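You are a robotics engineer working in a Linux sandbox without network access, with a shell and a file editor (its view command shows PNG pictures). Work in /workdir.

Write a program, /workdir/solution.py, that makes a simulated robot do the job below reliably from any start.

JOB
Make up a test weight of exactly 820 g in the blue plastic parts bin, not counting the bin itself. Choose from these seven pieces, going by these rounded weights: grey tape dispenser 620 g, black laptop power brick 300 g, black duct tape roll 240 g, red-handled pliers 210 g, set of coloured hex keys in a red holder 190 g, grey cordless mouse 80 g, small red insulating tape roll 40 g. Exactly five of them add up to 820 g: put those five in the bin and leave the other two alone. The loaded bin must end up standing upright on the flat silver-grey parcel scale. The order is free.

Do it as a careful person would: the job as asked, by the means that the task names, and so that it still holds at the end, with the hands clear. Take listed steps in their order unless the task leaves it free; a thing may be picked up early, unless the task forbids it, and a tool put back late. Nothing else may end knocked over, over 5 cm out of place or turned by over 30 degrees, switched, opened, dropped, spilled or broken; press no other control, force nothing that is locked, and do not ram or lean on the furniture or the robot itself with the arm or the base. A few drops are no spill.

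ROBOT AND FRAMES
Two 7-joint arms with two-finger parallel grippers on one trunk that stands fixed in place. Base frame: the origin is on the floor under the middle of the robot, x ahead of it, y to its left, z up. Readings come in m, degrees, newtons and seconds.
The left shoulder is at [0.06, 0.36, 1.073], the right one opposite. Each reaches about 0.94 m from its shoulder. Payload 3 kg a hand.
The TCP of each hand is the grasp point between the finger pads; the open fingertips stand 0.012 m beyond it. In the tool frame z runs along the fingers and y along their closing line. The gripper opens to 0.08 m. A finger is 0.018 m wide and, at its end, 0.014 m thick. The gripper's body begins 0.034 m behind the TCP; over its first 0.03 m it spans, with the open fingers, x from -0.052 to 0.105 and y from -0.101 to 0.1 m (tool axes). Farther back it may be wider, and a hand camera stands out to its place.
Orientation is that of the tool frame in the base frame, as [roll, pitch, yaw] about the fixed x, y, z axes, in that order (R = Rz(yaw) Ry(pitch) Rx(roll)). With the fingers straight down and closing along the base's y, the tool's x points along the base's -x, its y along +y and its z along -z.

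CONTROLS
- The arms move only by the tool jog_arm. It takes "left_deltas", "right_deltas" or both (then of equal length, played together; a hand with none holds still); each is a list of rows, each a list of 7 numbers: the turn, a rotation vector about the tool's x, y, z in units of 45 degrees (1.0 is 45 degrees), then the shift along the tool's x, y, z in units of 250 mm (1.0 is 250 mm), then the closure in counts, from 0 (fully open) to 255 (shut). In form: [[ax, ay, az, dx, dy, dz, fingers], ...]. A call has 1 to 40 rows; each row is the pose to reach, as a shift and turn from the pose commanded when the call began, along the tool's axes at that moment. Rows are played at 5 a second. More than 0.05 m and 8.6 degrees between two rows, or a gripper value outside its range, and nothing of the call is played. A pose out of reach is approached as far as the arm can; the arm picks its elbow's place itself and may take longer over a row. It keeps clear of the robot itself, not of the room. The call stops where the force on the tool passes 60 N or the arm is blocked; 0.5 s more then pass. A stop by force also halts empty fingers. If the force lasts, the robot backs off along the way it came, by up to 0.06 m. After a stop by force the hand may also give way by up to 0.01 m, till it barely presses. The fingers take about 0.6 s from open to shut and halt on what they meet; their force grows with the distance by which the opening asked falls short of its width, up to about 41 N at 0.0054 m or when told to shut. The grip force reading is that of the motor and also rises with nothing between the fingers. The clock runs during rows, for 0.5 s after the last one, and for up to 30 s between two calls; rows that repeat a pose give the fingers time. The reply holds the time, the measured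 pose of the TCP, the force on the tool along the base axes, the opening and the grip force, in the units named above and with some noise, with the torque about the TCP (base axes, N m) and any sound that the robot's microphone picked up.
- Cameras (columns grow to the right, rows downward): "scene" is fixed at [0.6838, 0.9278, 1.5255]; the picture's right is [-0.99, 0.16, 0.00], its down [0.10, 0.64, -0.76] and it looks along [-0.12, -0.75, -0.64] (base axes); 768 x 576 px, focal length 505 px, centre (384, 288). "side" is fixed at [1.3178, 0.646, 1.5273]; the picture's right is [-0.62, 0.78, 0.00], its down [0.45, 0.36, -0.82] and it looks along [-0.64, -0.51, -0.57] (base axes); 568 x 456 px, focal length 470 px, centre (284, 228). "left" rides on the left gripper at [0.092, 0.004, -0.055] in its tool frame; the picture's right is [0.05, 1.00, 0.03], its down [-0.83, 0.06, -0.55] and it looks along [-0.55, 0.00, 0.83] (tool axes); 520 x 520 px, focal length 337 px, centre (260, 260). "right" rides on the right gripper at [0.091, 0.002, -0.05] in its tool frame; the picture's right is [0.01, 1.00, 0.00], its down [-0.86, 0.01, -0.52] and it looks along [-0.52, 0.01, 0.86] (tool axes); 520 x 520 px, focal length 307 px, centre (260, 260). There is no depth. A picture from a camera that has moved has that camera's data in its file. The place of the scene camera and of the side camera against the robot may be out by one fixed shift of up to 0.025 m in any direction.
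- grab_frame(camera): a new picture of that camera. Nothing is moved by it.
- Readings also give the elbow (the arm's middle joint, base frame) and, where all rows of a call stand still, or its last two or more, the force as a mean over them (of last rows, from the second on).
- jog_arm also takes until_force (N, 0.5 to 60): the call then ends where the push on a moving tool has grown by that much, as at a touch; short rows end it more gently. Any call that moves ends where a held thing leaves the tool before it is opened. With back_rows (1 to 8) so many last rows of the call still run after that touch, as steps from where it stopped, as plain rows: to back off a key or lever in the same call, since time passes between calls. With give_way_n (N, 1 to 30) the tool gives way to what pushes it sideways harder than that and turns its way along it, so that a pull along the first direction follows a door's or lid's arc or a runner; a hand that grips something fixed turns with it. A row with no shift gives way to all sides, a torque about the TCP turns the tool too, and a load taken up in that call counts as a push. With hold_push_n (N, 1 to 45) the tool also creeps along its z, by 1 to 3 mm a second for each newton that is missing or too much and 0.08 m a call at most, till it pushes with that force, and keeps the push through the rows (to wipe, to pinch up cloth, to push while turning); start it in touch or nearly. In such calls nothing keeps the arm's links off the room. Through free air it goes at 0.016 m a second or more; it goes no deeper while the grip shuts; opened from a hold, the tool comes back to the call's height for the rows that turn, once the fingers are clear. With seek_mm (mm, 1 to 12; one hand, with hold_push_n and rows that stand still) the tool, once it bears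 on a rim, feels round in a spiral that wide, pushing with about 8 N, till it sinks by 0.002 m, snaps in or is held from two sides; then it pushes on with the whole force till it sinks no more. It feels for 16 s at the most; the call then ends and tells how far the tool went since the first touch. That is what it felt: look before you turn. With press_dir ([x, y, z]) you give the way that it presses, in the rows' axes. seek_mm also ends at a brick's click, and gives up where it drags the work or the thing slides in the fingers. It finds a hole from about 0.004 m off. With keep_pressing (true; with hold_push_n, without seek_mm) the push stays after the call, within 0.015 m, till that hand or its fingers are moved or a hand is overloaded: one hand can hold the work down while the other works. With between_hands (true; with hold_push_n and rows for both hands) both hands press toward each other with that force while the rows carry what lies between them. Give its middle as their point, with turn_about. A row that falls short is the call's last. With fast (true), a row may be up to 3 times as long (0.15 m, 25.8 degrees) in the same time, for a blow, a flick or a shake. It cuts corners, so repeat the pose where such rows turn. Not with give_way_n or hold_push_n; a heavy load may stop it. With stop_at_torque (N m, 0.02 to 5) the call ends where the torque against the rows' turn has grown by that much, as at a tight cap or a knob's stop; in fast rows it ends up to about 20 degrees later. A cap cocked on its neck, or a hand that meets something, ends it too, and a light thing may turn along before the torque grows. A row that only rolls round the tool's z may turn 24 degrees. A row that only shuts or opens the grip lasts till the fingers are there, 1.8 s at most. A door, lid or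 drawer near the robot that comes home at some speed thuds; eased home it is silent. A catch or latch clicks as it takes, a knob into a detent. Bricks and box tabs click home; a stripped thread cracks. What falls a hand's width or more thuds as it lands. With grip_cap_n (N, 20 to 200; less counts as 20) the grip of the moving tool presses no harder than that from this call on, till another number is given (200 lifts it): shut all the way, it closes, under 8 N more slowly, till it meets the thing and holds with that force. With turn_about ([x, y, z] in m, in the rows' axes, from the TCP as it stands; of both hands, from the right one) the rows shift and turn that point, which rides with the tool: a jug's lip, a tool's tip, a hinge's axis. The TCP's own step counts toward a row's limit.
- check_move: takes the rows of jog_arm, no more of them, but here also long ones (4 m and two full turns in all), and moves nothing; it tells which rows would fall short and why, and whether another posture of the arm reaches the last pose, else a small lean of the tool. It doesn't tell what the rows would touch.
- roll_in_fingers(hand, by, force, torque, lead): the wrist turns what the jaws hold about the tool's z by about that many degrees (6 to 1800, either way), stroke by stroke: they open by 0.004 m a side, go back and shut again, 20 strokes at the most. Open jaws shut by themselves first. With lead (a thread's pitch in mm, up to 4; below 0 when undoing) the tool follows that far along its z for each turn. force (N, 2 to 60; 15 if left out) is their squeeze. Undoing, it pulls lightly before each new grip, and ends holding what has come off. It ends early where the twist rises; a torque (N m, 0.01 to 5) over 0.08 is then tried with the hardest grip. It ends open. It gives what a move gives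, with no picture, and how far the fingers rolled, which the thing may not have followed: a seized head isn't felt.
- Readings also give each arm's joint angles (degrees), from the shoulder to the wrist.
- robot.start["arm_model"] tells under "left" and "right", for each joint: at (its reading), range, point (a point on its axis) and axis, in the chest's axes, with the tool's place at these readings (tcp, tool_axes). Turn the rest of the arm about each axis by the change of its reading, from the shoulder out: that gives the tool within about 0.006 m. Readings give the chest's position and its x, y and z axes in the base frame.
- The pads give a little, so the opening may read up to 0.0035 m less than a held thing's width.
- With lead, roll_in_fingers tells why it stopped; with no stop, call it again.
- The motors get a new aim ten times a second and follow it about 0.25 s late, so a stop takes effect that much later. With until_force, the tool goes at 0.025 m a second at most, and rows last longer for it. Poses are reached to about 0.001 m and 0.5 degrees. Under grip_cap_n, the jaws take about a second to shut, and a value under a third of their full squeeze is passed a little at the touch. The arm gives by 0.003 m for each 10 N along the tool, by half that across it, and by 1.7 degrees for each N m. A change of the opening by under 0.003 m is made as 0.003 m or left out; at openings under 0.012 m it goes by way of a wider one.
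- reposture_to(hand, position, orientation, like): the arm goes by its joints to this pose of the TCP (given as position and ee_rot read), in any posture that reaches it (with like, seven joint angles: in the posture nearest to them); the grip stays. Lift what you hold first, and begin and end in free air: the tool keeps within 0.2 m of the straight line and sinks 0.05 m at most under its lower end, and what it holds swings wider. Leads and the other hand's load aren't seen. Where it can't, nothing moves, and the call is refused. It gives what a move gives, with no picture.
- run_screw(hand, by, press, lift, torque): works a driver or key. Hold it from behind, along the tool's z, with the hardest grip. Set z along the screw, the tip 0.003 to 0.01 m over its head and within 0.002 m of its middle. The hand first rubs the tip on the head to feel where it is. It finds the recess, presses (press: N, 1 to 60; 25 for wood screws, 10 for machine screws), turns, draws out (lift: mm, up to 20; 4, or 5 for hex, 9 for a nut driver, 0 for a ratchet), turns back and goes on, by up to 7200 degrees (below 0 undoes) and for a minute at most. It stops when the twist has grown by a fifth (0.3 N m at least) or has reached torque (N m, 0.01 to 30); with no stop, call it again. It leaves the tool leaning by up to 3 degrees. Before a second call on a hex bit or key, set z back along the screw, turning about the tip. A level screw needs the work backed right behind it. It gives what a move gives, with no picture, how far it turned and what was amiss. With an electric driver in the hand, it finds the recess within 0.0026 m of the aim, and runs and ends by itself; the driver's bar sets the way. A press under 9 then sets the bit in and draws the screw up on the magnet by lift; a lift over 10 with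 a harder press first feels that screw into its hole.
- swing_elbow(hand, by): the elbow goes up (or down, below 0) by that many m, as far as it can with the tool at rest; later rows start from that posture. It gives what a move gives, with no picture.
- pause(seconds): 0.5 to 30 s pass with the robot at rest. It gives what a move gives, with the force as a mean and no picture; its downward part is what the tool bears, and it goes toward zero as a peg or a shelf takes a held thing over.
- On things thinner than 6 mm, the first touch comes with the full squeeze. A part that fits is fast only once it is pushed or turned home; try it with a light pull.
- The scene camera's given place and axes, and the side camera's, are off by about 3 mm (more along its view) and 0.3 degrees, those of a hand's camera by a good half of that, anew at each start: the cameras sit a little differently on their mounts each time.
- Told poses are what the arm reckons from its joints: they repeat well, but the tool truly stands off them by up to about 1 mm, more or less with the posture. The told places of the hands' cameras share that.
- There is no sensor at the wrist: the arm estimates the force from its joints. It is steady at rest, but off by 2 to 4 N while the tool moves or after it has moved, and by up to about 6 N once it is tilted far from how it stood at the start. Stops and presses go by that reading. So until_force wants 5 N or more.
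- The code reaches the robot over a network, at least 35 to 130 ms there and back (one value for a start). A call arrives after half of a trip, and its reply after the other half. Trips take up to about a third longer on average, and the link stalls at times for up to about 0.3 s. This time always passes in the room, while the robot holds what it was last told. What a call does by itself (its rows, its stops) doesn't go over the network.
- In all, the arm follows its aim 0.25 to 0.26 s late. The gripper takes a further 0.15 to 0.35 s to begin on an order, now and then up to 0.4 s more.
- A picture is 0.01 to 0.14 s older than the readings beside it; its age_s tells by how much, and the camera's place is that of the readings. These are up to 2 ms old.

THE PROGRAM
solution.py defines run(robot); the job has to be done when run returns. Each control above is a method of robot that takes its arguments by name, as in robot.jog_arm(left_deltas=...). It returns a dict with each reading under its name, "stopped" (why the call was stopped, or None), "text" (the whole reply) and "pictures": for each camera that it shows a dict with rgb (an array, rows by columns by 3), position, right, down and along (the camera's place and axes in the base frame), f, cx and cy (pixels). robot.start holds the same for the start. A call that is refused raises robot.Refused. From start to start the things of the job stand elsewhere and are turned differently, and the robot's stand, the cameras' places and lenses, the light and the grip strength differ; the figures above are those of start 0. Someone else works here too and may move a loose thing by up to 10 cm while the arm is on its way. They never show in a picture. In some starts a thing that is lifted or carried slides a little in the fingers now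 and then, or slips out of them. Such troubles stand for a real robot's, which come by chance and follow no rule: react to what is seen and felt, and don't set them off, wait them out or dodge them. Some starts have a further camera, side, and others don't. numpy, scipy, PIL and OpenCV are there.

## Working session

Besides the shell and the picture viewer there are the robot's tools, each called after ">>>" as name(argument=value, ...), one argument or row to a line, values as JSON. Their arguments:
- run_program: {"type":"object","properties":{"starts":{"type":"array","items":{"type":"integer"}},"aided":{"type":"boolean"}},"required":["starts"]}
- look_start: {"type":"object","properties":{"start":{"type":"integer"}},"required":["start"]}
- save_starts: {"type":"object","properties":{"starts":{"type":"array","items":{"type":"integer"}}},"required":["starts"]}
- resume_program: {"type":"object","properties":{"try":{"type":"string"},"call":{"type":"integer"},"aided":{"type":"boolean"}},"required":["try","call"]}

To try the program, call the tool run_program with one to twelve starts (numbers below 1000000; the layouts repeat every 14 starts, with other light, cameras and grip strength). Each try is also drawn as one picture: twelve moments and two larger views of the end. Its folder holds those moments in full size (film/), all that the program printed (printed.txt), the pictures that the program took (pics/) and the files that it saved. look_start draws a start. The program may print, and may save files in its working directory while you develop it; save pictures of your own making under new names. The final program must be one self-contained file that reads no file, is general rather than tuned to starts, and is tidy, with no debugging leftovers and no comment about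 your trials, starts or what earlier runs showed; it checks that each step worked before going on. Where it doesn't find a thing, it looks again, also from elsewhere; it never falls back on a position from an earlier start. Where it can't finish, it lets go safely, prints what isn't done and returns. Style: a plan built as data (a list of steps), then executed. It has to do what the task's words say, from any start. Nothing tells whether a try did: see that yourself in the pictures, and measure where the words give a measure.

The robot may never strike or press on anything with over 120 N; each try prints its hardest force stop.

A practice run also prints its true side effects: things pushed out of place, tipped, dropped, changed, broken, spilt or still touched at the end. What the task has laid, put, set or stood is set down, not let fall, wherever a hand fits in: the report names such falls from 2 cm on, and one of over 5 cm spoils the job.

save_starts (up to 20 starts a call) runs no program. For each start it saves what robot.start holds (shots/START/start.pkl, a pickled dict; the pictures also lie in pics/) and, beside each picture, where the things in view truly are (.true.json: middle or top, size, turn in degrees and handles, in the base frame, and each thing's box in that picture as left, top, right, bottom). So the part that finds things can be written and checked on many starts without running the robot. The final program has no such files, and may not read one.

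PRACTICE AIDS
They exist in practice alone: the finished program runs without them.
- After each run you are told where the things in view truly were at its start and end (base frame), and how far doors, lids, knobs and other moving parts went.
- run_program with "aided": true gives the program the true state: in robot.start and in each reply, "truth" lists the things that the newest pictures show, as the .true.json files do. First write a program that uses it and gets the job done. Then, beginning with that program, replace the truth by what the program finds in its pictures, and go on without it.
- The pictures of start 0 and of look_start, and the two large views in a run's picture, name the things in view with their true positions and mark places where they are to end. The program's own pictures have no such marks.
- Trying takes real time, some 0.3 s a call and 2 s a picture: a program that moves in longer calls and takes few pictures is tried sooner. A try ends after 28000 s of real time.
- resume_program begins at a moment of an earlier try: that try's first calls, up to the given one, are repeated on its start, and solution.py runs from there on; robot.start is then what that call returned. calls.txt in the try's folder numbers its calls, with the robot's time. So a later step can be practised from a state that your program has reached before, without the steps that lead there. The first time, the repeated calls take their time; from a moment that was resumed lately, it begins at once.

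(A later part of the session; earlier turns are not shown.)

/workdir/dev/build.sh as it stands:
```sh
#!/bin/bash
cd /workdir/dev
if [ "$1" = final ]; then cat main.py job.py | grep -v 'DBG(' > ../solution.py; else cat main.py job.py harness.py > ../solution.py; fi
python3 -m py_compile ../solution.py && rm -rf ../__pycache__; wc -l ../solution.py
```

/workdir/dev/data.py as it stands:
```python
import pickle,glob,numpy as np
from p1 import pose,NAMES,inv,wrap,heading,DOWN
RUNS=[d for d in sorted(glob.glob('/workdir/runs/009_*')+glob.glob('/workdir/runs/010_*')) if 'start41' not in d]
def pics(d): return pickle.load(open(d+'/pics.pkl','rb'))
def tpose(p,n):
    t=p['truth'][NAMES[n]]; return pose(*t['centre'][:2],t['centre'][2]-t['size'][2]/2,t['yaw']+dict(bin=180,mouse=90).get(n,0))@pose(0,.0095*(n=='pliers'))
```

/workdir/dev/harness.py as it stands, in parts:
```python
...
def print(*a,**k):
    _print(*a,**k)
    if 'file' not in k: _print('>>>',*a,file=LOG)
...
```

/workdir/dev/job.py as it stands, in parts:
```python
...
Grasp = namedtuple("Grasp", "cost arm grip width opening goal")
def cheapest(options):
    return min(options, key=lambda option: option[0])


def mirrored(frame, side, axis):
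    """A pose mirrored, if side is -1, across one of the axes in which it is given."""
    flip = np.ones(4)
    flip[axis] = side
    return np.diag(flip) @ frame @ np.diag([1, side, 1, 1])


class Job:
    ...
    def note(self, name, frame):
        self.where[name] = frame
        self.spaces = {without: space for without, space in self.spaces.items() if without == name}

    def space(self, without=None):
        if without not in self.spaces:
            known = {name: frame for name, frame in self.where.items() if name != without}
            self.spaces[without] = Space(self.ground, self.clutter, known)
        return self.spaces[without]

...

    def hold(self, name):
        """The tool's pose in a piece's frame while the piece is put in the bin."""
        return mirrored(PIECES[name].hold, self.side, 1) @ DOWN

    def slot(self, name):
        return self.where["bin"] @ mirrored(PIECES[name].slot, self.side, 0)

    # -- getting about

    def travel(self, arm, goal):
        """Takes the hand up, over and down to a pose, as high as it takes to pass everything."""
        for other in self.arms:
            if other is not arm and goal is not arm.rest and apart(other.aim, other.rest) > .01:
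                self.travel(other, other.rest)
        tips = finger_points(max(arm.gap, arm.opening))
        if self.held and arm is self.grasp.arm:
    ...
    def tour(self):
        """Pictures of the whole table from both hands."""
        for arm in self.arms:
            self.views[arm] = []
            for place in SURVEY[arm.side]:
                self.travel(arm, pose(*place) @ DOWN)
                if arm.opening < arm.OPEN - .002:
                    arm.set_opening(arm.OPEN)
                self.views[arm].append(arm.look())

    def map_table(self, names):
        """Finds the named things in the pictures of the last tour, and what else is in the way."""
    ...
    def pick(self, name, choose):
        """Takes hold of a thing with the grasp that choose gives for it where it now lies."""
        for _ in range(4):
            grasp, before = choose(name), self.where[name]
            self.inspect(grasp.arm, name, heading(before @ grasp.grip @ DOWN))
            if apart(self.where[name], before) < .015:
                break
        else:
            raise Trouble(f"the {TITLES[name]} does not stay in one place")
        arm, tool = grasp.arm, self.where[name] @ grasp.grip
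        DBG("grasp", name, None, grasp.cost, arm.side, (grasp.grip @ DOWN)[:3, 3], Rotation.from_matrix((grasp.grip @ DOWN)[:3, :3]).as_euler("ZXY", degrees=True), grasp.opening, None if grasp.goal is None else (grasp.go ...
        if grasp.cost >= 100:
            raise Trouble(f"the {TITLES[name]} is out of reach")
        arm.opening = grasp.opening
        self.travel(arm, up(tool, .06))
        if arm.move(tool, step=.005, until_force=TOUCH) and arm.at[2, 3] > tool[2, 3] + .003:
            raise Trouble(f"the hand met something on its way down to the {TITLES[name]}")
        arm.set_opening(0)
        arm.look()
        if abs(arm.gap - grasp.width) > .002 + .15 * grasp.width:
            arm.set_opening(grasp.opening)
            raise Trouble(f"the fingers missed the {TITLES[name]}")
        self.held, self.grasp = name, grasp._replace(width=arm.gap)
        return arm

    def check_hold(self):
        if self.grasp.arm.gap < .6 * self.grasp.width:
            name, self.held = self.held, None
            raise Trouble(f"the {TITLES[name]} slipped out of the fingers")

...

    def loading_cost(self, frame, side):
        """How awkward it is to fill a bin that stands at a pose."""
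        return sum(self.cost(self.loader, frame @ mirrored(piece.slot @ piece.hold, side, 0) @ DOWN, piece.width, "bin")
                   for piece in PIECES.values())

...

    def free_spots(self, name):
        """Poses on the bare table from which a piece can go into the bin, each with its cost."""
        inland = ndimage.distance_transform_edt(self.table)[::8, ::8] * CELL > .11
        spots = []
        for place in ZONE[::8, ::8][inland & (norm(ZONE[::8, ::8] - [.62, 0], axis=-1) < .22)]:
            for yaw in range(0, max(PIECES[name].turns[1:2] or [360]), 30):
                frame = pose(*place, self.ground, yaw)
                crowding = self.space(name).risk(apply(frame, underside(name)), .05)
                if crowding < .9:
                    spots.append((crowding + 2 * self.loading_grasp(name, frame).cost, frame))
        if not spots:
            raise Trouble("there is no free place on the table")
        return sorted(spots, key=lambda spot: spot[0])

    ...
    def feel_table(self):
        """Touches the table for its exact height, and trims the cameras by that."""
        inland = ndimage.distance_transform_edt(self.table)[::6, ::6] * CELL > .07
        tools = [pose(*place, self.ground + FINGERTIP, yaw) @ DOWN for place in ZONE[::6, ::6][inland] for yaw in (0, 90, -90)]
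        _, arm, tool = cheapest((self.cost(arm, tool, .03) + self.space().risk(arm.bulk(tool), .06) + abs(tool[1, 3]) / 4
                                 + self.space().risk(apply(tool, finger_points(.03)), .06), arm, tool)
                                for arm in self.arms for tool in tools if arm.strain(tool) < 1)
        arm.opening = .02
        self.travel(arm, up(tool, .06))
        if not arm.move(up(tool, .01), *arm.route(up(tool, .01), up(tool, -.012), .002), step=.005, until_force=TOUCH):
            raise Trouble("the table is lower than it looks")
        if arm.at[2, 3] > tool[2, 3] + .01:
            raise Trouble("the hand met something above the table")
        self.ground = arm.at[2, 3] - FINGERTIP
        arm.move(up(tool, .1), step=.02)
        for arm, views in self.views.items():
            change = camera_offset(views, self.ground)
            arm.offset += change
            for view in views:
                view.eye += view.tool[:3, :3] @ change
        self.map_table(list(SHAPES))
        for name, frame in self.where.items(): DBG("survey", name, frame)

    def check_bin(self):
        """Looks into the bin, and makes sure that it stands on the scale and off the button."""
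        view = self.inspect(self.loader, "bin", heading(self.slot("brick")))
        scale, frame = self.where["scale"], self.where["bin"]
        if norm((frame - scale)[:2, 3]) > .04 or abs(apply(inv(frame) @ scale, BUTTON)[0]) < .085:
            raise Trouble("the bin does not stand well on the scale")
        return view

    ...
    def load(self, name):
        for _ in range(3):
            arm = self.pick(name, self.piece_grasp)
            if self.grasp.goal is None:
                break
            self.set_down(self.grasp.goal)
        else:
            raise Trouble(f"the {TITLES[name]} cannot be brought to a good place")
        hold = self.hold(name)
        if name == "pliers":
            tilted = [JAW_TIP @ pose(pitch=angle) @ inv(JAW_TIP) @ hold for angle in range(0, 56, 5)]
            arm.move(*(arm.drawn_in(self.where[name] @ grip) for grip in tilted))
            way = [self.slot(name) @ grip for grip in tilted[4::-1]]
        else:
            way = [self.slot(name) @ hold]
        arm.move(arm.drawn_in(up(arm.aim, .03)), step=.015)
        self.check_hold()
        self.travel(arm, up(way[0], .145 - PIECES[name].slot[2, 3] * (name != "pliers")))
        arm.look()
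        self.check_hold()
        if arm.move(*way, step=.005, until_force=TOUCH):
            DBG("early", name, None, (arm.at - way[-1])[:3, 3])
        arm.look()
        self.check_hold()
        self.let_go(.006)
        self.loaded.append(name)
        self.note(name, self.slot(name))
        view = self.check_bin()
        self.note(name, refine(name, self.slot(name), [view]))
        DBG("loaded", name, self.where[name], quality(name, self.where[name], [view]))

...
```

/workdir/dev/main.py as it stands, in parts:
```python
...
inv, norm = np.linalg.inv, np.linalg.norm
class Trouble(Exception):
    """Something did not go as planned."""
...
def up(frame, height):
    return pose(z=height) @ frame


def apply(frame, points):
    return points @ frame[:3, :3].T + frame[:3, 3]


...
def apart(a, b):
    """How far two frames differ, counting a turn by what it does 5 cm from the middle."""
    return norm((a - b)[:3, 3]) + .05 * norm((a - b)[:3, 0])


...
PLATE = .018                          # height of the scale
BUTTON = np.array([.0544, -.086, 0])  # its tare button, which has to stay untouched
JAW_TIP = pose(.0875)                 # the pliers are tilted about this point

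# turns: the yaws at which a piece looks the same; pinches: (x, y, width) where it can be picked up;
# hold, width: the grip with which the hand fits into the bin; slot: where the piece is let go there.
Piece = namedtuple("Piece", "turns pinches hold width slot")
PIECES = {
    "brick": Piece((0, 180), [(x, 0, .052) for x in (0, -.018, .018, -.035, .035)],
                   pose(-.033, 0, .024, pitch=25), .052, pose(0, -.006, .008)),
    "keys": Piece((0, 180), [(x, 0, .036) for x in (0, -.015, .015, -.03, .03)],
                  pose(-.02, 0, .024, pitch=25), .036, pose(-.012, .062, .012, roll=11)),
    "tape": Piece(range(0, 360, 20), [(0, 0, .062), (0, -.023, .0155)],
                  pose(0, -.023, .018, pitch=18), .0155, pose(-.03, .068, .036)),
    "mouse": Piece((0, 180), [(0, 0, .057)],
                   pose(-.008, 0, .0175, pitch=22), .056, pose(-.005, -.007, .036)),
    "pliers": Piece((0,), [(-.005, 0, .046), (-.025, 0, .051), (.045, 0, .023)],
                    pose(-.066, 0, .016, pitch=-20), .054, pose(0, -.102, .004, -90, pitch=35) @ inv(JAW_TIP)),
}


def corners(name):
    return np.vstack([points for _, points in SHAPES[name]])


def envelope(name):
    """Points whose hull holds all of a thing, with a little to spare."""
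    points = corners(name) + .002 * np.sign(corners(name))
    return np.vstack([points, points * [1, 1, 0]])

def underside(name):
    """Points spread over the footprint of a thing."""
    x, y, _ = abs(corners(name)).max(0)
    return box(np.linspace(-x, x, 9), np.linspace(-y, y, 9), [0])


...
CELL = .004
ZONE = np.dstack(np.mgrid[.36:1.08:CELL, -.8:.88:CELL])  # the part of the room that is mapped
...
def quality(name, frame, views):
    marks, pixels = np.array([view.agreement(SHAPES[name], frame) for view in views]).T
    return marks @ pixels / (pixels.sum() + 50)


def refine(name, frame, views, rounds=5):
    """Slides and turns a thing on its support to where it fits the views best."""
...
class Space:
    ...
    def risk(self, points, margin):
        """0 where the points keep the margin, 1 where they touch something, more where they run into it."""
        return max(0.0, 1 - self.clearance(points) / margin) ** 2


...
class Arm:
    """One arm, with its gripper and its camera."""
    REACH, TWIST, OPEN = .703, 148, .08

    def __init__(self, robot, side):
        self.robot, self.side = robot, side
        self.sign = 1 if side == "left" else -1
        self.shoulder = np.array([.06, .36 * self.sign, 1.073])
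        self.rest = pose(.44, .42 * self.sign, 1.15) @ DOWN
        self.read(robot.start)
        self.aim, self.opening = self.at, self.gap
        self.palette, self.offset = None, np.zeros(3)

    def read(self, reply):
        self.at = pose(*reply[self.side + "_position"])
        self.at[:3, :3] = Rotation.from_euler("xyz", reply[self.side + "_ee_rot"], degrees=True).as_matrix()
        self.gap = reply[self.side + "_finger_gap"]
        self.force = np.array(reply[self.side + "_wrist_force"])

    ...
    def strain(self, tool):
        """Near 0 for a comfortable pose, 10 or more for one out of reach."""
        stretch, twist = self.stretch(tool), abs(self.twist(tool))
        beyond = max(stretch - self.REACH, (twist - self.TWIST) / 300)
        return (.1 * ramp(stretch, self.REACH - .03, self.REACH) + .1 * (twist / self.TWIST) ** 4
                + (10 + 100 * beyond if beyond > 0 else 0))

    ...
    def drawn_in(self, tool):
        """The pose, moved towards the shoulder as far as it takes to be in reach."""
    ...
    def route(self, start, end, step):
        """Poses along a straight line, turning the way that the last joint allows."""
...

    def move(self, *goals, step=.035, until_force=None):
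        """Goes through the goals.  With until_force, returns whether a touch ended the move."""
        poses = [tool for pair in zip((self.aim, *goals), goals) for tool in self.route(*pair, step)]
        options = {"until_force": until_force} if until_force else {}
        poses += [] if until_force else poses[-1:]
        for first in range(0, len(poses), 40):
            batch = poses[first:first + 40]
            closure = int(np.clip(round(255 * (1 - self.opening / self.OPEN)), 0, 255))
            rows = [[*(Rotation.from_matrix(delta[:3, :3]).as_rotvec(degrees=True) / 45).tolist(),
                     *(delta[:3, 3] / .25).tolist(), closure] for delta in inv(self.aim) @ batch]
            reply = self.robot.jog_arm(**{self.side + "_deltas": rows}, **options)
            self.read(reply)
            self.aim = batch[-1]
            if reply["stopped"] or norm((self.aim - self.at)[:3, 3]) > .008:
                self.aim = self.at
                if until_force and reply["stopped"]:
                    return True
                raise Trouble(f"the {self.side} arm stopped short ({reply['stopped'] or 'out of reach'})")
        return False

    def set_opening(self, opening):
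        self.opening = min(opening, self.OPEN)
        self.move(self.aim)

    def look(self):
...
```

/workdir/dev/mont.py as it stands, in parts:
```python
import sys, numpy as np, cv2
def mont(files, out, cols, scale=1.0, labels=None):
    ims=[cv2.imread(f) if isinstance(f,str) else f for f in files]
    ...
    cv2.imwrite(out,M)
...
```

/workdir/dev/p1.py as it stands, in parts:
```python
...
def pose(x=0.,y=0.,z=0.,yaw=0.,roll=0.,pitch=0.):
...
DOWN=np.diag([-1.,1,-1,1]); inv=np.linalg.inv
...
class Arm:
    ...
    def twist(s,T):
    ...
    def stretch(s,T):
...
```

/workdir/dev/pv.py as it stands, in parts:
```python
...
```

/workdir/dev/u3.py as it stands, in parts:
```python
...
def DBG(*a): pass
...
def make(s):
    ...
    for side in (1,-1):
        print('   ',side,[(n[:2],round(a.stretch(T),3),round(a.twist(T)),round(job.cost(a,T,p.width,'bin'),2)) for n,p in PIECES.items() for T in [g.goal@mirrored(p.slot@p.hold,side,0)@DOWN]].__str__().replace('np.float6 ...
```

```bash
cd /workdir/dev; cat > u4.py <<'EOF'
from u3 import *
for s in (0,1):
  job=make(s); a=job.loader
  for turn, skew in itertools.product((90, -90), (-8,0, 8, 16, 24)):
    goal = job.where["scale"] @ pose(0, .014 - min(skew, 0) / 1000, PLATE, turn + skew)
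    print(turn,skew,'button',apply(inv(goal)@job.where['scale'],BUTTON), 'pl55',round(a.stretch(goal@PIECES['pliers'].slot@JAW_TIP@pose(pitch=20)@inv(JAW_TIP)@PIECES['pliers'].hold@DOWN),3))
    for side in (1,-1):
        print('   ',side,[(n[:2],round(a.stretch(T),3),round(a.twist(T))) for n,p in PIECES.items() for T in [goal@mirrored(p.slot@p.hold,side,0)@DOWN]].__str__().replace('np.float64',''))
EOF
python3 u4.py; grep -n "pliers" p1.py | head -30; cat ../runs/010_start28/printed.txt | tail -n 20
```

```text
90 -8 button [-0.099 -0.069 -0.018] pl55 0.558
    1 [('br', (0.691), -131), ('ke', (0.72), -129), ('ta', (0.737), -131), ('mo', (0.691), -129), ('pl', (0.652), 142)]
    -1 [('br', (0.679), 54), ('ke', (0.709), 51), ('ta', (0.729), 53), ('mo', (0.676), 53), ('pl', (0.652), 142)]
90 0 button [-0.1   -0.054 -0.018] pl55 0.559
    1 [('br', (0.697), -123), ('ke', (0.723), -122), ('ta', (0.738), -124), ('mo', (0.698), -122), ('pl', (0.65), 149)]
    -1 [('br', (0.671), 62), ('ke', (0.701), 58), ('ta', (0.722), 60), ('mo', (0.666), 60), ('pl', (0.65), 149)]
90 8 button [-0.107 -0.04  -0.018] pl55 0.565
    1 [('br', (0.704), -115), ('ke', (0.729), -114), ('ta', (0.741), -116), ('mo', (0.707), -114), ('pl', (0.652), 157)]
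    -1 [('br', (0.664), 69), ('ke', (0.695), 65), ('ta', (0.717), 68), ('mo', (0.658), 68), ('pl', (0.652), 157)]
90 16 button [-0.111 -0.025 -0.018] pl55 0.573
    1 [('br', (0.712), -107), ('ke', (0.734), -106), ('ta', (0.742), -108), ('mo', (0.716), -106), ('pl', (0.654), 165)]
    -1 [('br', (0.659), 77), ('ke', (0.688), 73), ('ta', (0.71), 75), ('mo', (0.651), 76), ('pl', (0.654), 165)]
90 24 button [-0.113 -0.009 -0.018] pl55 0.584
    1 [('br', (0.72), -99), ('ke', (0.739), -99), ('ta', (0.743), -101), ('mo', (0.724), -97), ('pl', (0.657), 172)]
    -1 [('br', (0.655), 85), ('ke', (0.682), 80), ('ta', (0.704), 83), ('mo', (0.645), 84), ('pl', (0.657), 172)]
-90 -8 button [ 0.099  0.069 -0.018] pl55 0.853
    1 [('br', (0.691), 54), ('ke', (0.663), 57), ('ta', (0.64), 54), ('mo', (0.69), 53), ('pl', (0.731), -38)]
    -1 [('br', (0.703), -131), ('ke', (0.678), -133), ('ta', (0.648), -130), ('mo', (0.705), -129), ('pl', (0.731), -38)]
-90 0 button [ 0.1    0.054 -0.018] pl55 0.847
    1 [('br', (0.682), 61), ('ke', (0.654), 65), ('ta', (0.634), 62), ('mo', (0.68), 60), ('pl', (0.728), -31)]
    -1 [('br', (0.708), -123), ('ke', (0.685), -125), ('ta', (0.652), -122), ('mo', (0.711), -122), ('pl', (0.728), -31)]
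-90 8 button [ 0.107  0.04  -0.018] pl55 0.84
    1 [('br', (0.676), 69), ('ke', (0.648), 74), ('ta', (0.632), 71), ('mo', (0.672), 68), ('pl', (0.726), -23)]
    -1 [('br', (0.715), -115), ('ke', (0.694), -116), ('ta', (0.659), -114), ('mo', (0.719), -114), ('pl', (0.726), -23)]
-90 16 button [ 0.111  0.025 -0.018] pl55 0.831
    1 [('br', (0.67), 77), ('ke', (0.642), 82), ('ta', (0.631), 79), ('mo', (0.664), 76), ('pl', (0.724), -14)]
    -1 [('br', (0.722), -107), ('ke', (0.704), -107), ('ta', (0.667), -105), ('mo', (0.727), -106), ('pl', (0.724), -14)]
-90 24 button [ 0.113  0.009 -0.018] pl55 0.819
    1 [('br', (0.664), 85), ('ke', (0.638), 90), ('ta', (0.632), 87), ('mo', (0.656), 84), ('pl', (0.72), -6)]
    -1 [('br', (0.729), -99), ('ke', (0.713), -99), ('ta', (0.675), -97), ('mo', (0.735), -98), ('pl', (0.72), -6)]
90 -8 button [-0.099 -0.069 -0.018] pl55 0.542
    1 [('br', (0.677), -99), ('ke', (0.696), -99), ('ta', (0.701), -101), ('mo', (0.682), -98), ('pl', (0.614), 172)]
    -1 [('br', (0.612), 85), ('ke', (0.64), 80), ('ta', (0.661), 83), ('mo', (0.602), 84), ('pl', (0.614), 172)]
90 0 button [-0.1   -0.054 -0.018] pl55 0.549
    1 [('br', (0.678), -91), ('ke', (0.695), -92), ('ta', (0.695), -94), ('mo', (0.683), -90), ('pl', (0.612), 180)]
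    -1 [('br', (0.603), 93), ('ke', (0.628), 87), ('ta', (0.649), 90), ('mo', (0.592), 92), ('pl', (0.612), 180)]
90 8 button [-0.107 -0.04  -0.018] pl55 0.564
    1 [('br', (0.684), -83), ('ke', (0.698), -84), ('ta', (0.694), -86), ('mo', (0.69), -82), ('pl', (0.616), -172)]
    -1 [('br', (0.6), 100), ('ke', (0.622), 94), ('ta', (0.642), 97), ('mo', (0.588), 100), ('pl', (0.616), -172)]
90 16 button [-0.111 -0.025 -0.018] pl55 0.582
    1 [('br', (0.689), -74), ('ke', (0.7), -76), ('ta', (0.692), -78), ('mo', (0.696), -73), ('pl', (0.62), -164)]
    -1 [('br', (0.598), 108), ('ke', (0.616), 101), ('ta', (0.635), 105), ('mo', (0.584), 107), ('pl', (0.62), -164)]
90 24 button [-0.113 -0.009 -0.018] pl55 0.601
    1 [('br', (0.694), -66), ('ke', (0.702), -68), ('ta', (0.689), -70), ('mo', (0.701), -65), ('pl', (0.625), -157)]
    -1 [('br', (0.597), 116), ('ke', (0.61), 109), ('ta', (0.628), 112), ('mo', (0.582), 115), ('pl', (0.625), -157)]
-90 -8 button [ 0.099  0.069 -0.018] pl55 0.778
    1 [('br', (0.622), 85), ('ke', (0.595), 90), ('ta', (0.589), 87), ('mo', (0.614), 83), ('pl', (0.678), -6)]
    -1 [('br', (0.686), -99), ('ke', (0.67), -99), ('ta', (0.632), -97), ('mo', (0.692), -98), ('pl', (0.678), -6)]
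-90 0 button [ 0.1    0.054 -0.018] pl55 0.759
    1 [('br', (0.612), 92), ('ke', (0.587), 98), ('ta', (0.585), 95), ('mo', (0.602), 91), ('pl', (0.668), 1)]
    -1 [('br', (0.686), -92), ('ke', (0.672), -90), ('ta', (0.634), -89), ('mo', (0.693), -91), ('pl', (0.668), 1)]
-90 8 button [ 0.107  0.04  -0.018] pl55 0.743
    1 [('br', (0.607), 100), ('ke', (0.586), 106), ('ta', (0.587), 103), ('mo', (0.596), 99), ('pl', (0.664), 9)]
    -1 [('br', (0.691), -83), ('ke', (0.68), -82), ('ta', (0.643), -80), ('mo', (0.698), -83), ('pl', (0.664), 9)]
-90 16 button [ 0.111  0.025 -0.018] pl55 0.726
    1 [('br', (0.604), 107), ('ke', (0.586), 114), ('ta', (0.591), 111), ('mo', (0.591), 107), ('pl', (0.659), 18)]
    -1 [('br', (0.695), -75), ('ke', (0.687), -73), ('ta', (0.651), -71), ('mo', (0.703), -74), ('pl', (0.659), 18)]
-90 24 button [ 0.113  0.009 -0.018] pl55 0.707
    1 [('br', (0.601), 115), ('ke', (0.588), 122), ('ta', (0.596), 119), ('mo', (0.587), 114), ('pl', (0.654), 26)]
    -1 [('br', (0.698), -67), ('ke', (0.692), -64), ('ta', (0.659), -63), ('mo', (0.706), -66), ('pl', (0.654), 26)]
48:NAMES=dict(bin='parts bin',scale='parcel scale',brick='laptop power brick',keys='hex key set',pliers='pliers',mouse='cordless mouse',tape='insulating tape')
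```

```bash
cd /workdir/dev; cat > u5.py <<'EOF'
import pickle,glob,numpy as np,sys
for d in sorted(sum((glob.glob('/workdir/runs/'+g) for g in sys.argv[1:]),[])):
    try: P=pickle.load(open(d+'/pics.pkl','rb'))
    except Exception as e: print(d,e); continue
    last={}; out=[]
    for i,p in enumerate(P):
        for n,t in p['truth'].items():
            c=np.array(t.get('centre',t.get('top')))
            if n in last and np.linalg.norm(c-last[n][0])>.008 and abs(c[2]-last[n][0][2])<.003:
                out.append(f"   {n} pic{i-1}->{i} [{P[i-1]['tag']}]->[{p['tag']}] d={np.round((c-last[n][0])*1000)} dyaw {t.get('yaw',0)-last[n][1]:.0f} tool dist {np.linalg.norm(P[i-1]['tool'][:3,3]-last[n][0]):.3f}->{np.linalg.norm(p['tool'][:3,3]-last[n][0]):.3f}" if 'tool' in p else f"   {n} pic{i} [{P[i-1]['tag']}]->[{p['tag']}] d={np.round((c-last[n][0])*1000)} dyaw {t.get('yaw',0)-last[n][1]:.0f} cam dist {np.linalg.norm(np.array(P[i-1]['position'])-last[n][0]):.3f}->{np.linalg.norm(np.array(p['position'])-last[n][0]):.3f}")
            last[n]=(c,t.get('yaw',0))
    print(d[-12:],len(P)); print('\n'.join(out))
EOF
python3 u5.py '009*' '010*' '011*' '012*' 2>&1 | grep -v '^$' | cut -c1-200 | head -90
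```

```text
/009_start15 18
   screw terminal pic7->8 [near bin]->[survey] d=[-65.  75.   0.] dyaw 50 tool dist 0.825->0.441
   screw terminal pic9->10 [survey]->[survey] d=[ -6. -92.   0.] dyaw 28 tool dist 0.402->0.493
   screw terminal pic14->15 [near keys]->[near mouse] d=[ 6. 92.  0.] dyaw -28 tool dist 0.399->0.175
   screw terminal pic16->17 [near brick]->[near pliers] d=[ 65. -75.   0.] dyaw -50 tool dist 0.517->0.406
/009_start17 18
   screw terminal pic9->10 [survey]->[survey] d=[-65. -28.   0.] dyaw 35 tool dist 0.381->0.492
   screw terminal pic10->11 [survey]->[survey] d=[-29.  35.   0.] dyaw -79 tool dist 0.445->0.424
   screw terminal pic13->14 [near tape]->[near keys] d=[94. -7.  0.] dyaw 44 tool dist 0.534->0.148
   screw terminal pic15->16 [near mouse]->[near brick] d=[-94.   7.   0.] dyaw -44 tool dist 0.489->0.444
   screw terminal pic16->17 [near brick]->[near pliers] d=[94. -7.  0.] dyaw 44 tool dist 0.405->0.285
/009_start20 18
   light bulb box pic2->3 [survey]->[survey] d=[   6. -272.    0.] dyaw -91 tool dist 0.426->0.340
   light bulb box pic4->5 [survey]->[survey] d=[ -6. 272.   0.] dyaw 91 tool dist 0.433->0.321
   light bulb box pic5->6 [survey]->[near scale] d=[   6. -272.    0.] dyaw -91 tool dist 0.419->0.471
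   light bulb box pic6->7 [near scale]->[near bin] d=[ -6. 272.   0.] dyaw 91 tool dist 0.363->0.479
   screw terminal pic7->8 [near bin]->[survey] d=[22. 61.  0.] dyaw -64 tool dist 0.733->0.402
   screw terminal pic8->9 [survey]->[survey] d=[-22. -61.   0.] dyaw 64 tool dist 0.411->0.390
   screw terminal pic13->14 [near tape]->[near keys] d=[118.  14.   0.] dyaw 66 tool dist 0.486->0.237
   screw terminal pic14->15 [near keys]->[near mouse] d=[-118.  -14.    0.] dyaw -66 tool dist 0.320->0.423
/009_start22 18
   screw terminal pic7->8 [near bin]->[survey] d=[ 17. -72.   0.] dyaw -41 tool dist 0.904->0.429
   screw terminal pic8->9 [survey]->[survey] d=[-17.  72.   0.] dyaw 41 tool dist 0.444->0.366
   screw terminal pic13->14 [near tape]->[near keys] d=[ 17. -72.   0.] dyaw -41 tool dist 0.670->0.471
   screw terminal pic15->16 [near mouse]->[near brick] d=[-17.  72.   0.] dyaw 41 tool dist 0.601->0.231
/009_start24 18
   screw terminal pic7->8 [near bin]->[survey] d=[-12. -96.   0.] dyaw 90 tool dist 0.897->0.394
   screw terminal pic8->9 [survey]->[survey] d=[217.  -6.   0.] dyaw 36 tool dist 0.401->0.329
   screw terminal pic9->10 [survey]->[survey] d=[-205.  102.    0.] dyaw -126 tool dist 0.401->0.538
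   screw terminal pic15->16 [near mouse]->[near brick] d=[-12. -96.   0.] dyaw 90 tool dist 0.202->0.475
   screw terminal pic16->17 [near brick]->[near pliers] d=[12. 96.  0.] dyaw -90 tool dist 0.386->0.236
/009_start25 18
   screw terminal pic7->8 [near bin]->[survey] d=[-24. 110.   0.] dyaw -42 tool dist 0.773->0.447
   screw terminal pic8->9 [survey]->[survey] d=[  24. -110.    0.] dyaw 42 tool dist 0.428->0.394
   screw terminal pic9->10 [survey]->[survey] d=[-123.   -4.    0.] dyaw 9 tool dist 0.354->0.461
   screw terminal pic13->14 [near tape]->[near keys] d=[123.   4.   0.] dyaw -9 tool dist 0.495->0.173
   screw terminal pic14->15 [near keys]->[near mouse] d=[-123.   -4.    0.] dyaw 9 tool dist 0.229->0.401
   screw terminal pic16->17 [near brick]->[near pliers] d=[123.   4.   0.] dyaw -9 tool dist 0.441->0.295
/009_start26 18
   screw terminal pic7->8 [near bin]->[survey] d=[ 72. -85.   0.] dyaw 139 tool dist 0.824->0.399
   screw terminal pic8->9 [survey]->[survey] d=[-102.  131.    0.] dyaw -1 tool dist 0.432->0.381
   screw terminal pic9->10 [survey]->[survey] d=[  17. -185.    0.] dyaw -62 tool dist 0.448->0.520
   screw terminal pic14->15 [near keys]->[near mouse] d=[-17. 185.   0.] dyaw 62 tool dist 0.292->0.243
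   screw terminal pic16->17 [near brick]->[near pliers] d=[ 30. -46.   0.] dyaw -138 tool dist 0.646->0.394
/010_start28 18
   screw terminal pic7->8 [near bin]->[survey] d=[-16. -58.   0.] dyaw 56 tool dist 0.843->0.454
   screw terminal pic8->9 [survey]->[survey] d=[91. 46.  0.] dyaw 134 tool dist 0.447->0.360
   screw terminal pic9->10 [survey]->[survey] d=[-193.  -14.    0.] dyaw -134 tool dist 0.409->0.541
   screw terminal pic13->14 [near tape]->[near keys] d=[102. -32.   0.] dyaw 0 tool dist 0.524->0.397
   screw terminal pic15->16 [near mouse]->[near brick] d=[16. 58.  0.] dyaw -56 tool dist 0.463->0.260
/010_start30 18
   screw terminal pic8->9 [survey]->[survey] d=[  91. -129.    0.] dyaw 135 tool dist 0.466->0.388
   screw terminal pic14->15 [near keys]->[near mouse] d=[-91. 129.   0.] dyaw -135 tool dist 0.449->0.254
   screw terminal pic15->16 [near mouse]->[near brick] d=[  91. -129.    0.] dyaw 135 tool dist 0.212->0.475
   screw terminal pic16->17 [near brick]->[near pliers] d=[-91. 129.   0.] dyaw -135 tool dist 0.427->0.357
/010_start32 18
   light bulb box pic7->8 [near bin]->[survey] d=[146. -24.   0.] dyaw -16 tool dist 0.927->0.286
   screw terminal pic7->8 [near bin]->[survey] d=[-76.  89.   0.] dyaw -72 tool dist 0.826->0.510
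   screw terminal pic8->9 [survey]->[survey] d=[ 76. -89.   0.] dyaw 72 tool dist 0.444->0.374
   screw terminal pic9->10 [survey]->[survey] d=[-142.   38.    0.] dyaw -17 tool dist 0.377->0.499
   screw terminal pic10->11 [survey]->[survey] d=[ 10. -56.   0.] dyaw -20 tool dist 0.424->0.480
   screw terminal pic14->15 [near keys]->[near mouse] d=[-10.  56.   0.] dyaw 20 tool dist 0.509->0.378
   light bulb box pic15->16 [near mouse]->[near brick] d=[-146.   24.    0.] dyaw 16 tool dist 0.508->0.231
   screw terminal pic15->16 [near mouse]->[near brick] d=[142. -38.   0.] dyaw 17 tool dist 0.426->0.191
/010_start33 18
   screw terminal pic8->9 [survey]->[survey] d=[130.  52.   0.] dyaw -97 tool dist 0.441->0.368
   screw terminal pic14->15 [near keys]->[near mouse] d=[-130.  -52.    0.] dyaw 97 tool dist 0.727->0.521
   screw terminal pic15->16 [near mouse]->[near brick] d=[130.  52.   0.] dyaw -97 tool dist 0.435->0.239
   screw terminal pic16->17 [near brick]->[near pliers] d=[-130.  -52.    0.] dyaw 97 tool dist 0.364->0.490
/010_start35 18
   screw terminal pic7->8 [near bin]->[survey] d=[104.  63.   0.] dyaw -70 tool dist 0.788->0.387
   screw terminal pic8->9 [survey]->[survey] d=[-104.  -63.    0.] dyaw 70 tool dist 0.450->0.415
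/010_start37 18
   screw terminal pic7->8 [near bin]->[survey] d=[ 30. -66.   0.] dyaw -45 tool dist 0.817->0.403
   screw terminal pic8->9 [survey]->[survey] d=[176.  -4.   0.] dyaw 74 tool dist 0.428->0.354
   screw terminal pic9->10 [survey]->[survey] d=[-206.   70.    0.] dyaw -29 tool dist 0.414->0.546
   screw terminal pic14->15 [near keys]->[near mouse] d=[ 30. -66.   0.] dyaw -45 tool dist 0.516->0.488
   screw terminal pic15->16 [near mouse]->[near brick] d=[80. 77.  0.] dyaw -22 tool dist 0.438->0.171
   screw terminal pic16->17 [near brick]->[near pliers] d=[-110.  -11.    0.] dyaw 67 tool dist 0.258->0.324
/010_start41 2
s/011_start0 14
   screw terminal pic3->4 [ ]->[ ] d=[193.  15.   0.] dyaw 134 tool dist 0.420->0.390
s/011_start1 14
   screw terminal pic3->4 [ ]->[ ] d=[-5. 50.  0.] dyaw 12 tool dist 0.420->0.397
/011_start10 14
   screw terminal pic3->4 [ ]->[ ] d=[140.  15.   0.] dyaw -15 tool dist 0.418->0.388
   screw terminal pic4->5 [ ]->[ ] d=[-152. -111.    0.] dyaw 105 tool dist 0.427->0.503
/011_start11 14
   screw terminal pic3->4 [ ]->[ ] d=[  24. -110.    0.] dyaw 42 tool dist 0.426->0.406
/011_start12 14
```

```bash
cd /workdir/dev; cat u2.py; python3 pv.py 12_6 'keys' 4 .75
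```

```text
from u1 import *
def cls(v):
    m=v.maps; c=lambda k,col:m[k][...,None]*np.array(col)
    return np.uint8(np.clip(c('red',(0,0,255))+ramp(m['blue'],.5,1)[...,None]*[255,0,0]+c('wood',(0,110,110))+c('grey',(120,120,120))+c('black',(100,-100,100)),0,255)*v.open[...,None])
def draw(im,v,sh,T,col=(0,255,0)):
    for _,P in sh: cv2.polylines(im,[cv2.convexHull(np.int32(16*np.clip(v.project(apply(T,P)),-3000,3000)))],True,col,1,cv2.LINE_AA,4)
    return im
if __name__=='__main__':
    from pv import folder
    d=folder(sys.argv[1]); V,q,z0=prep(d); P=load(d); I=eval(sys.argv[2])
    mont([P[i]['rgb'][...,::-1] for i in I]+[cls(V[i]) for i in I],'/workdir/view/b.jpg',len(I),.5)
7
```

View /workdir/view/a.jpg

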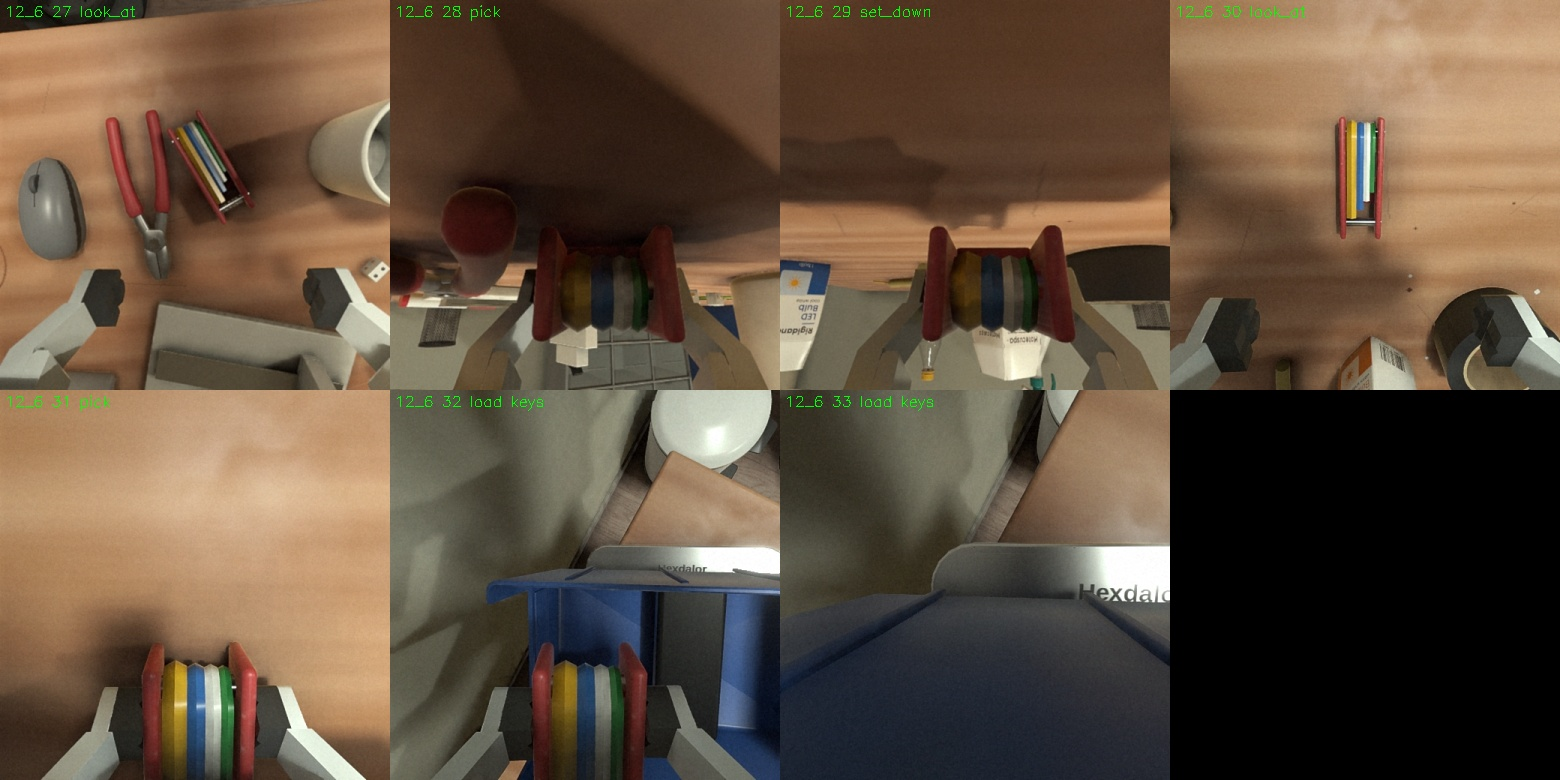

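```bash
cd /workdir/dev; cp main.py main_v1.py; cp job.py job_v1.py; python3 - <<'EOF'
import re
m=open('main.py').read()
old=m[m.index("JAW_TIP = pose(.0875)"):m.index("def corners(name)")]
new='''JAW_TIP = pose(.0875)                 # the pliers are tilted about this point


def tilted(angle):
    return JAW_TIP @ pose(pitch=angle) @ inv(JAW_TIP)


# turns: the yaws at which a piece looks the same; pinches: (x, y, width) where it can be picked up;
# holds, width: the grips with which the hand fits into the bin; slot: where the piece is let go there;
# tilts: how far it is tilted up there, and on the way.  Only the pliers are too long to go in flat.
Piece = namedtuple("Piece", "turns pinches holds width slot tilts", defaults=[(0, 0)])
PIECES = {
    "brick": Piece((0, 180), [(x, 0, .052) for x in (0, -.018, .018, -.035, .035)],
                   [pose(-.033, 0, .024, pitch=25)], .052, pose(0, -.006, .008)),
    "keys": Piece((0, 180), [(x, 0, .036) for x in (0, -.015, .015, -.03, .03)],
                  [pose(-.027, 0, .024, pitch=25)], .036, pose(-.005, .062, .012, roll=11)),
    "tape": Piece(range(0, 360, 20), [(0, 0, .062), (0, -.023, .0155)],
                  [pose(0, -.023, .018, pitch=18)], .0155, pose(-.03, .068, .036)),
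    "mouse": Piece((0, 180), [(0, 0, .057)],
                   [pose(-.008, 0, .0175, pitch=22)], .056, pose(-.005, -.007, .036)),
    "pliers": Piece((0,), [(-.005, 0, .046), (-.025, 0, .051), (.045, 0, .023)],
                    [pose(-.066, 0, .016, pitch=-20), pose(-.066, 0, .016, 180, pitch=30)], .054,
                    pose(0, -.0145, .004, -90), (35, 55)),
}


'''
m=m.replace(old,new)
m=m.replace("REACH, TWIST, OPEN = .703, 148, .08","REACH, TWIST, CROSSING, OPEN = .703, 148, .16, .08")
m=m.replace("self.rest = pose(.44, .42 * self.sign, 1.15) @ DOWN","self.rest = pose(.43, .5 * self.sign, 1.15) @ DOWN")
m=m.replace("beyond = max(stretch - self.REACH, (twist - self.TWIST) / 300)","beyond = max(stretch - self.REACH, (twist - self.TWIST) / 300, -self.sign * tool[1, 3] - self.CROSSING)")
old=m[m.index("    def move(self, *goals"):m.index("    def set_opening")]
new='''    def play(self, poses, **options):
        """Sends poses to the arm, and tells why it stopped if it did."""
        closure = int(np.clip(round(255 * (1 - self.opening / self.OPEN)), 0, 255))
        rows = [[*(Rotation.from_matrix(delta[:3, :3]).as_rotvec(degrees=True) / 45).tolist(),
                 *(delta[:3, 3] / .25).tolist(), closure] for delta in inv(self.aim) @ poses]
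        reply = self.robot.jog_arm(**{self.side + "_deltas": rows}, **options)
        self.read(reply)
        self.aim = self.at if reply["stopped"] else poses[-1]
        return reply["stopped"]

    def move(self, *goals, step=.035, until_force=None):
        """Goes through the goals.  With until_force, returns whether something ended the move early."""
        poses = [tool for pair in zip((self.aim, *goals), goals) for tool in self.route(*pair, step)]
        options = {"until_force": until_force} if until_force else {}
        poses += [] if until_force else poses[-1:]
        stopped = None
        for first in range(0, len(poses), 40):
            stopped = stopped or self.play(poses[first:first + 40], **options)
        if until_force:
            return bool(stopped)
        for _ in range(3):
            if not stopped and apart(self.aim, self.at) > .003:
                stopped = self.play(poses[-1:] * 2)
        if stopped or apart(self.aim, self.at) > .009:
            self.aim = self.at
            raise Trouble(f"the {self.side} arm stopped short ({stopped or 'out of reach'})")
        return False

'''
m=m.replace(old,new)
open('main.py','w').write(m)

j=open('job.py').read()
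old=j[j.index("    def hold(self, name):"):j.index("    # -- getting about")]
new='''    def slot(self, name):
        return self.where["bin"] @ mirrored(PIECES[name].slot, self.side, 0)

'''
j=j.replace(old,new)
old=j[j.index("    def loading_cost(self"):j.index("    def free_spots(self")]
new='''    def entry_cost(self, name, slot, grip):
        """How awkward it is to lower a piece into its slot with a grip."""
        piece = PIECES[name]
        return max(self.cost(self.loader, slot @ tilted(angle) @ grip, piece.width, "bin") for angle in set(piece.tilts))

    def loading_cost(self, frame, side):
        """How awkward it is to fill a bin that stands at a pose."""
        return sum(min(self.entry_cost(name, frame @ mirrored(piece.slot, side, 0), mirrored(hold, side, 1) @ DOWN)
                       for hold in piece.holds) for name, piece in PIECES.items())

    def bin_grasp(self, name):
        """A pinch on a long wall, to stand the bin across the scale and clear of its button."""
        options = []
        for turn, skew, shift in itertools.product((90, -90), (0, -8, 8, 16, 24), (0, .014, -.014)):
            goal = self.where["scale"] @ pose(0, .014 - min(skew, 0) / 1000, PLATE, turn + skew) @ pose(0, shift)
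            base = (min(self.loading_cost(goal, side) for side in (1, -1)) + abs(skew) / 200 + 5 * abs(shift)
                    + self.space(name).risk(apply(up(goal, .03), underside(name)), .02))
            for wall, yaw, pitch in itertools.product((.0735, -.0735), (90, -90), (0, 12, -12)):
                grip = pose(wall, 0, .105, yaw, pitch=pitch) @ DOWN
                tools = self.where[name] @ grip, goal @ grip
                swing = abs(self.loader.twist(tools[0]) - self.loader.twist(tools[1]))
                cost = base + sum(self.cost(self.loader, tool, .03, name) for tool in tools) + swing / 1000 + abs(pitch) / 30
                options.append(Grasp(cost, self.loader, grip, .003, .03, goal))
        return cheapest(options)

    def loading_grips(self, name):
        """The grips with which a piece can be put in its slot, each with its cost."""
        piece, grips = PIECES[name], []
        for hold in piece.holds:
            grip = mirrored(hold, self.side, 1) @ DOWN
            cost = max(self.loader.strain(self.slot(name) @ tilted(angle) @ grip) for angle in piece.tilts)
            grips += [(cost, pose(yaw=turn) @ grip) for turn in piece.turns]
        least = cheapest(grips)[0]
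        return [(cost - least, grip) for cost, grip in grips if cost < least + 1]

    def loading_grasp(self, name, frame):
        """The grasp with which a piece that lies at a pose goes straight into the bin."""
        piece = PIECES[name]
        opening = piece.width + (.011 if name == "tape" else .016)
        return cheapest(Grasp(cost + max(self.cost(self.loader, frame @ tilted(angle) @ grip, opening, name)
                                         for angle in {0, piece.tilts[1]}), self.loader, grip, piece.width, opening, None)
                        for cost, grip in self.loading_grips(name))

'''
j=j.replace(old,new)
j=j.replace('''        inland = ndimage.distance_transform_edt(self.table)[::6, ::6] * CELL > .07
''','''        inland = ndimage.distance_transform_edt(self.table & (abs(ZONE[..., 1]) < .7))[::6, ::6] * CELL > .07
''')
old=j[j.index("        hold = self.hold(name)\n"):j.index("        arm.look()\n        self.check_hold()\n        if arm.move(*way")]
new='''        piece, grip = PIECES[name], self.grasp.grip
        lean, tilt = piece.tilts
        lifted = [self.where[name] @ tilted(angle) @ grip for angle in range(0, tilt + 1, 5)]
        grip = cheapest((apart(pose(yaw=turn) @ grip, mirrored(hold, self.side, 1) @ DOWN), pose(yaw=turn) @ grip)
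                        for turn in piece.turns for hold in piece.holds)[1]
        way = [self.slot(name) @ tilted(angle) @ grip for angle in range(tilt, lean - 1, -5)]
        arm.move(*lifted, arm.drawn_in(up(lifted[-1], .03)), step=.015)
        arm.look()
        self.check_hold()
        self.travel(arm, up(way[0], .145 - piece.slot[2, 3]))
'''
j=j.replace(old,new)
j=j.replace('''        self.note(name, self.slot(name))
        view = self.check_bin()
        self.note(name, refine(name, self.slot(name), [view]))
''','''        self.note(name, self.slot(name) @ tilted(lean))
        view = self.check_bin()
        self.note(name, refine(name, self.slot(name) @ tilted(lean), [view]))
''')
j=j.replace('''        self.travel(arm, up(tool, .06))
        if arm.move(tool, step=.005''','''        self.travel(arm, up(tool, .06))
        view = arm.look(); frame = refine(name, self.where[name], [view]); DBG("hover", name, frame, quality(name, self.where[name], [view]), quality(name, frame, [view]))
        if arm.move(tool, step=.005''')
open('job.py','w').write(j)
EOF
sed -i "s/for side in (1,-1):/for side in ():/" u3.py; python3 u3.py; ./build.sh
```

```text
0 scale [ 0.827 -0.428] -172 cost 0.30 rel 106
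1 scale [ 0.775 -0.369] -136 cost 0.11 rel 90
2 scale [ 0.663 -0.484] -88 cost 0.03 rel -90
3 scale [ 0.684 -0.561] 165 cost 0.20 rel 90
4 scale [ 0.737 -0.49 ] -56 cost 0.07 rel -90
5 scale [ 0.734 -0.456] 8 cost 0.02 rel -90
6 scale [ 0.672 -0.416] 117 cost 0.08 rel 90
7 scale [ 0.737 -0.399] -17 cost 0.17 rel -90
8 scale [ 0.748 -0.448] 0 cost 0.19 rel -90
9 scale [ 0.733 -0.445] 102 cost 0.03 rel -90
10 scale [ 0.695 -0.476] 103 cost 0.03 rel -90
11 scale [ 0.739 -0.42 ] -139 cost 0.16 rel 90
12 scale [ 0.75  -0.343] 15 cost 0.21 rel -90
13 scale [ 0.607 -0.444] -104 cost 0.02 rel 90
1045 ../solution.py
```

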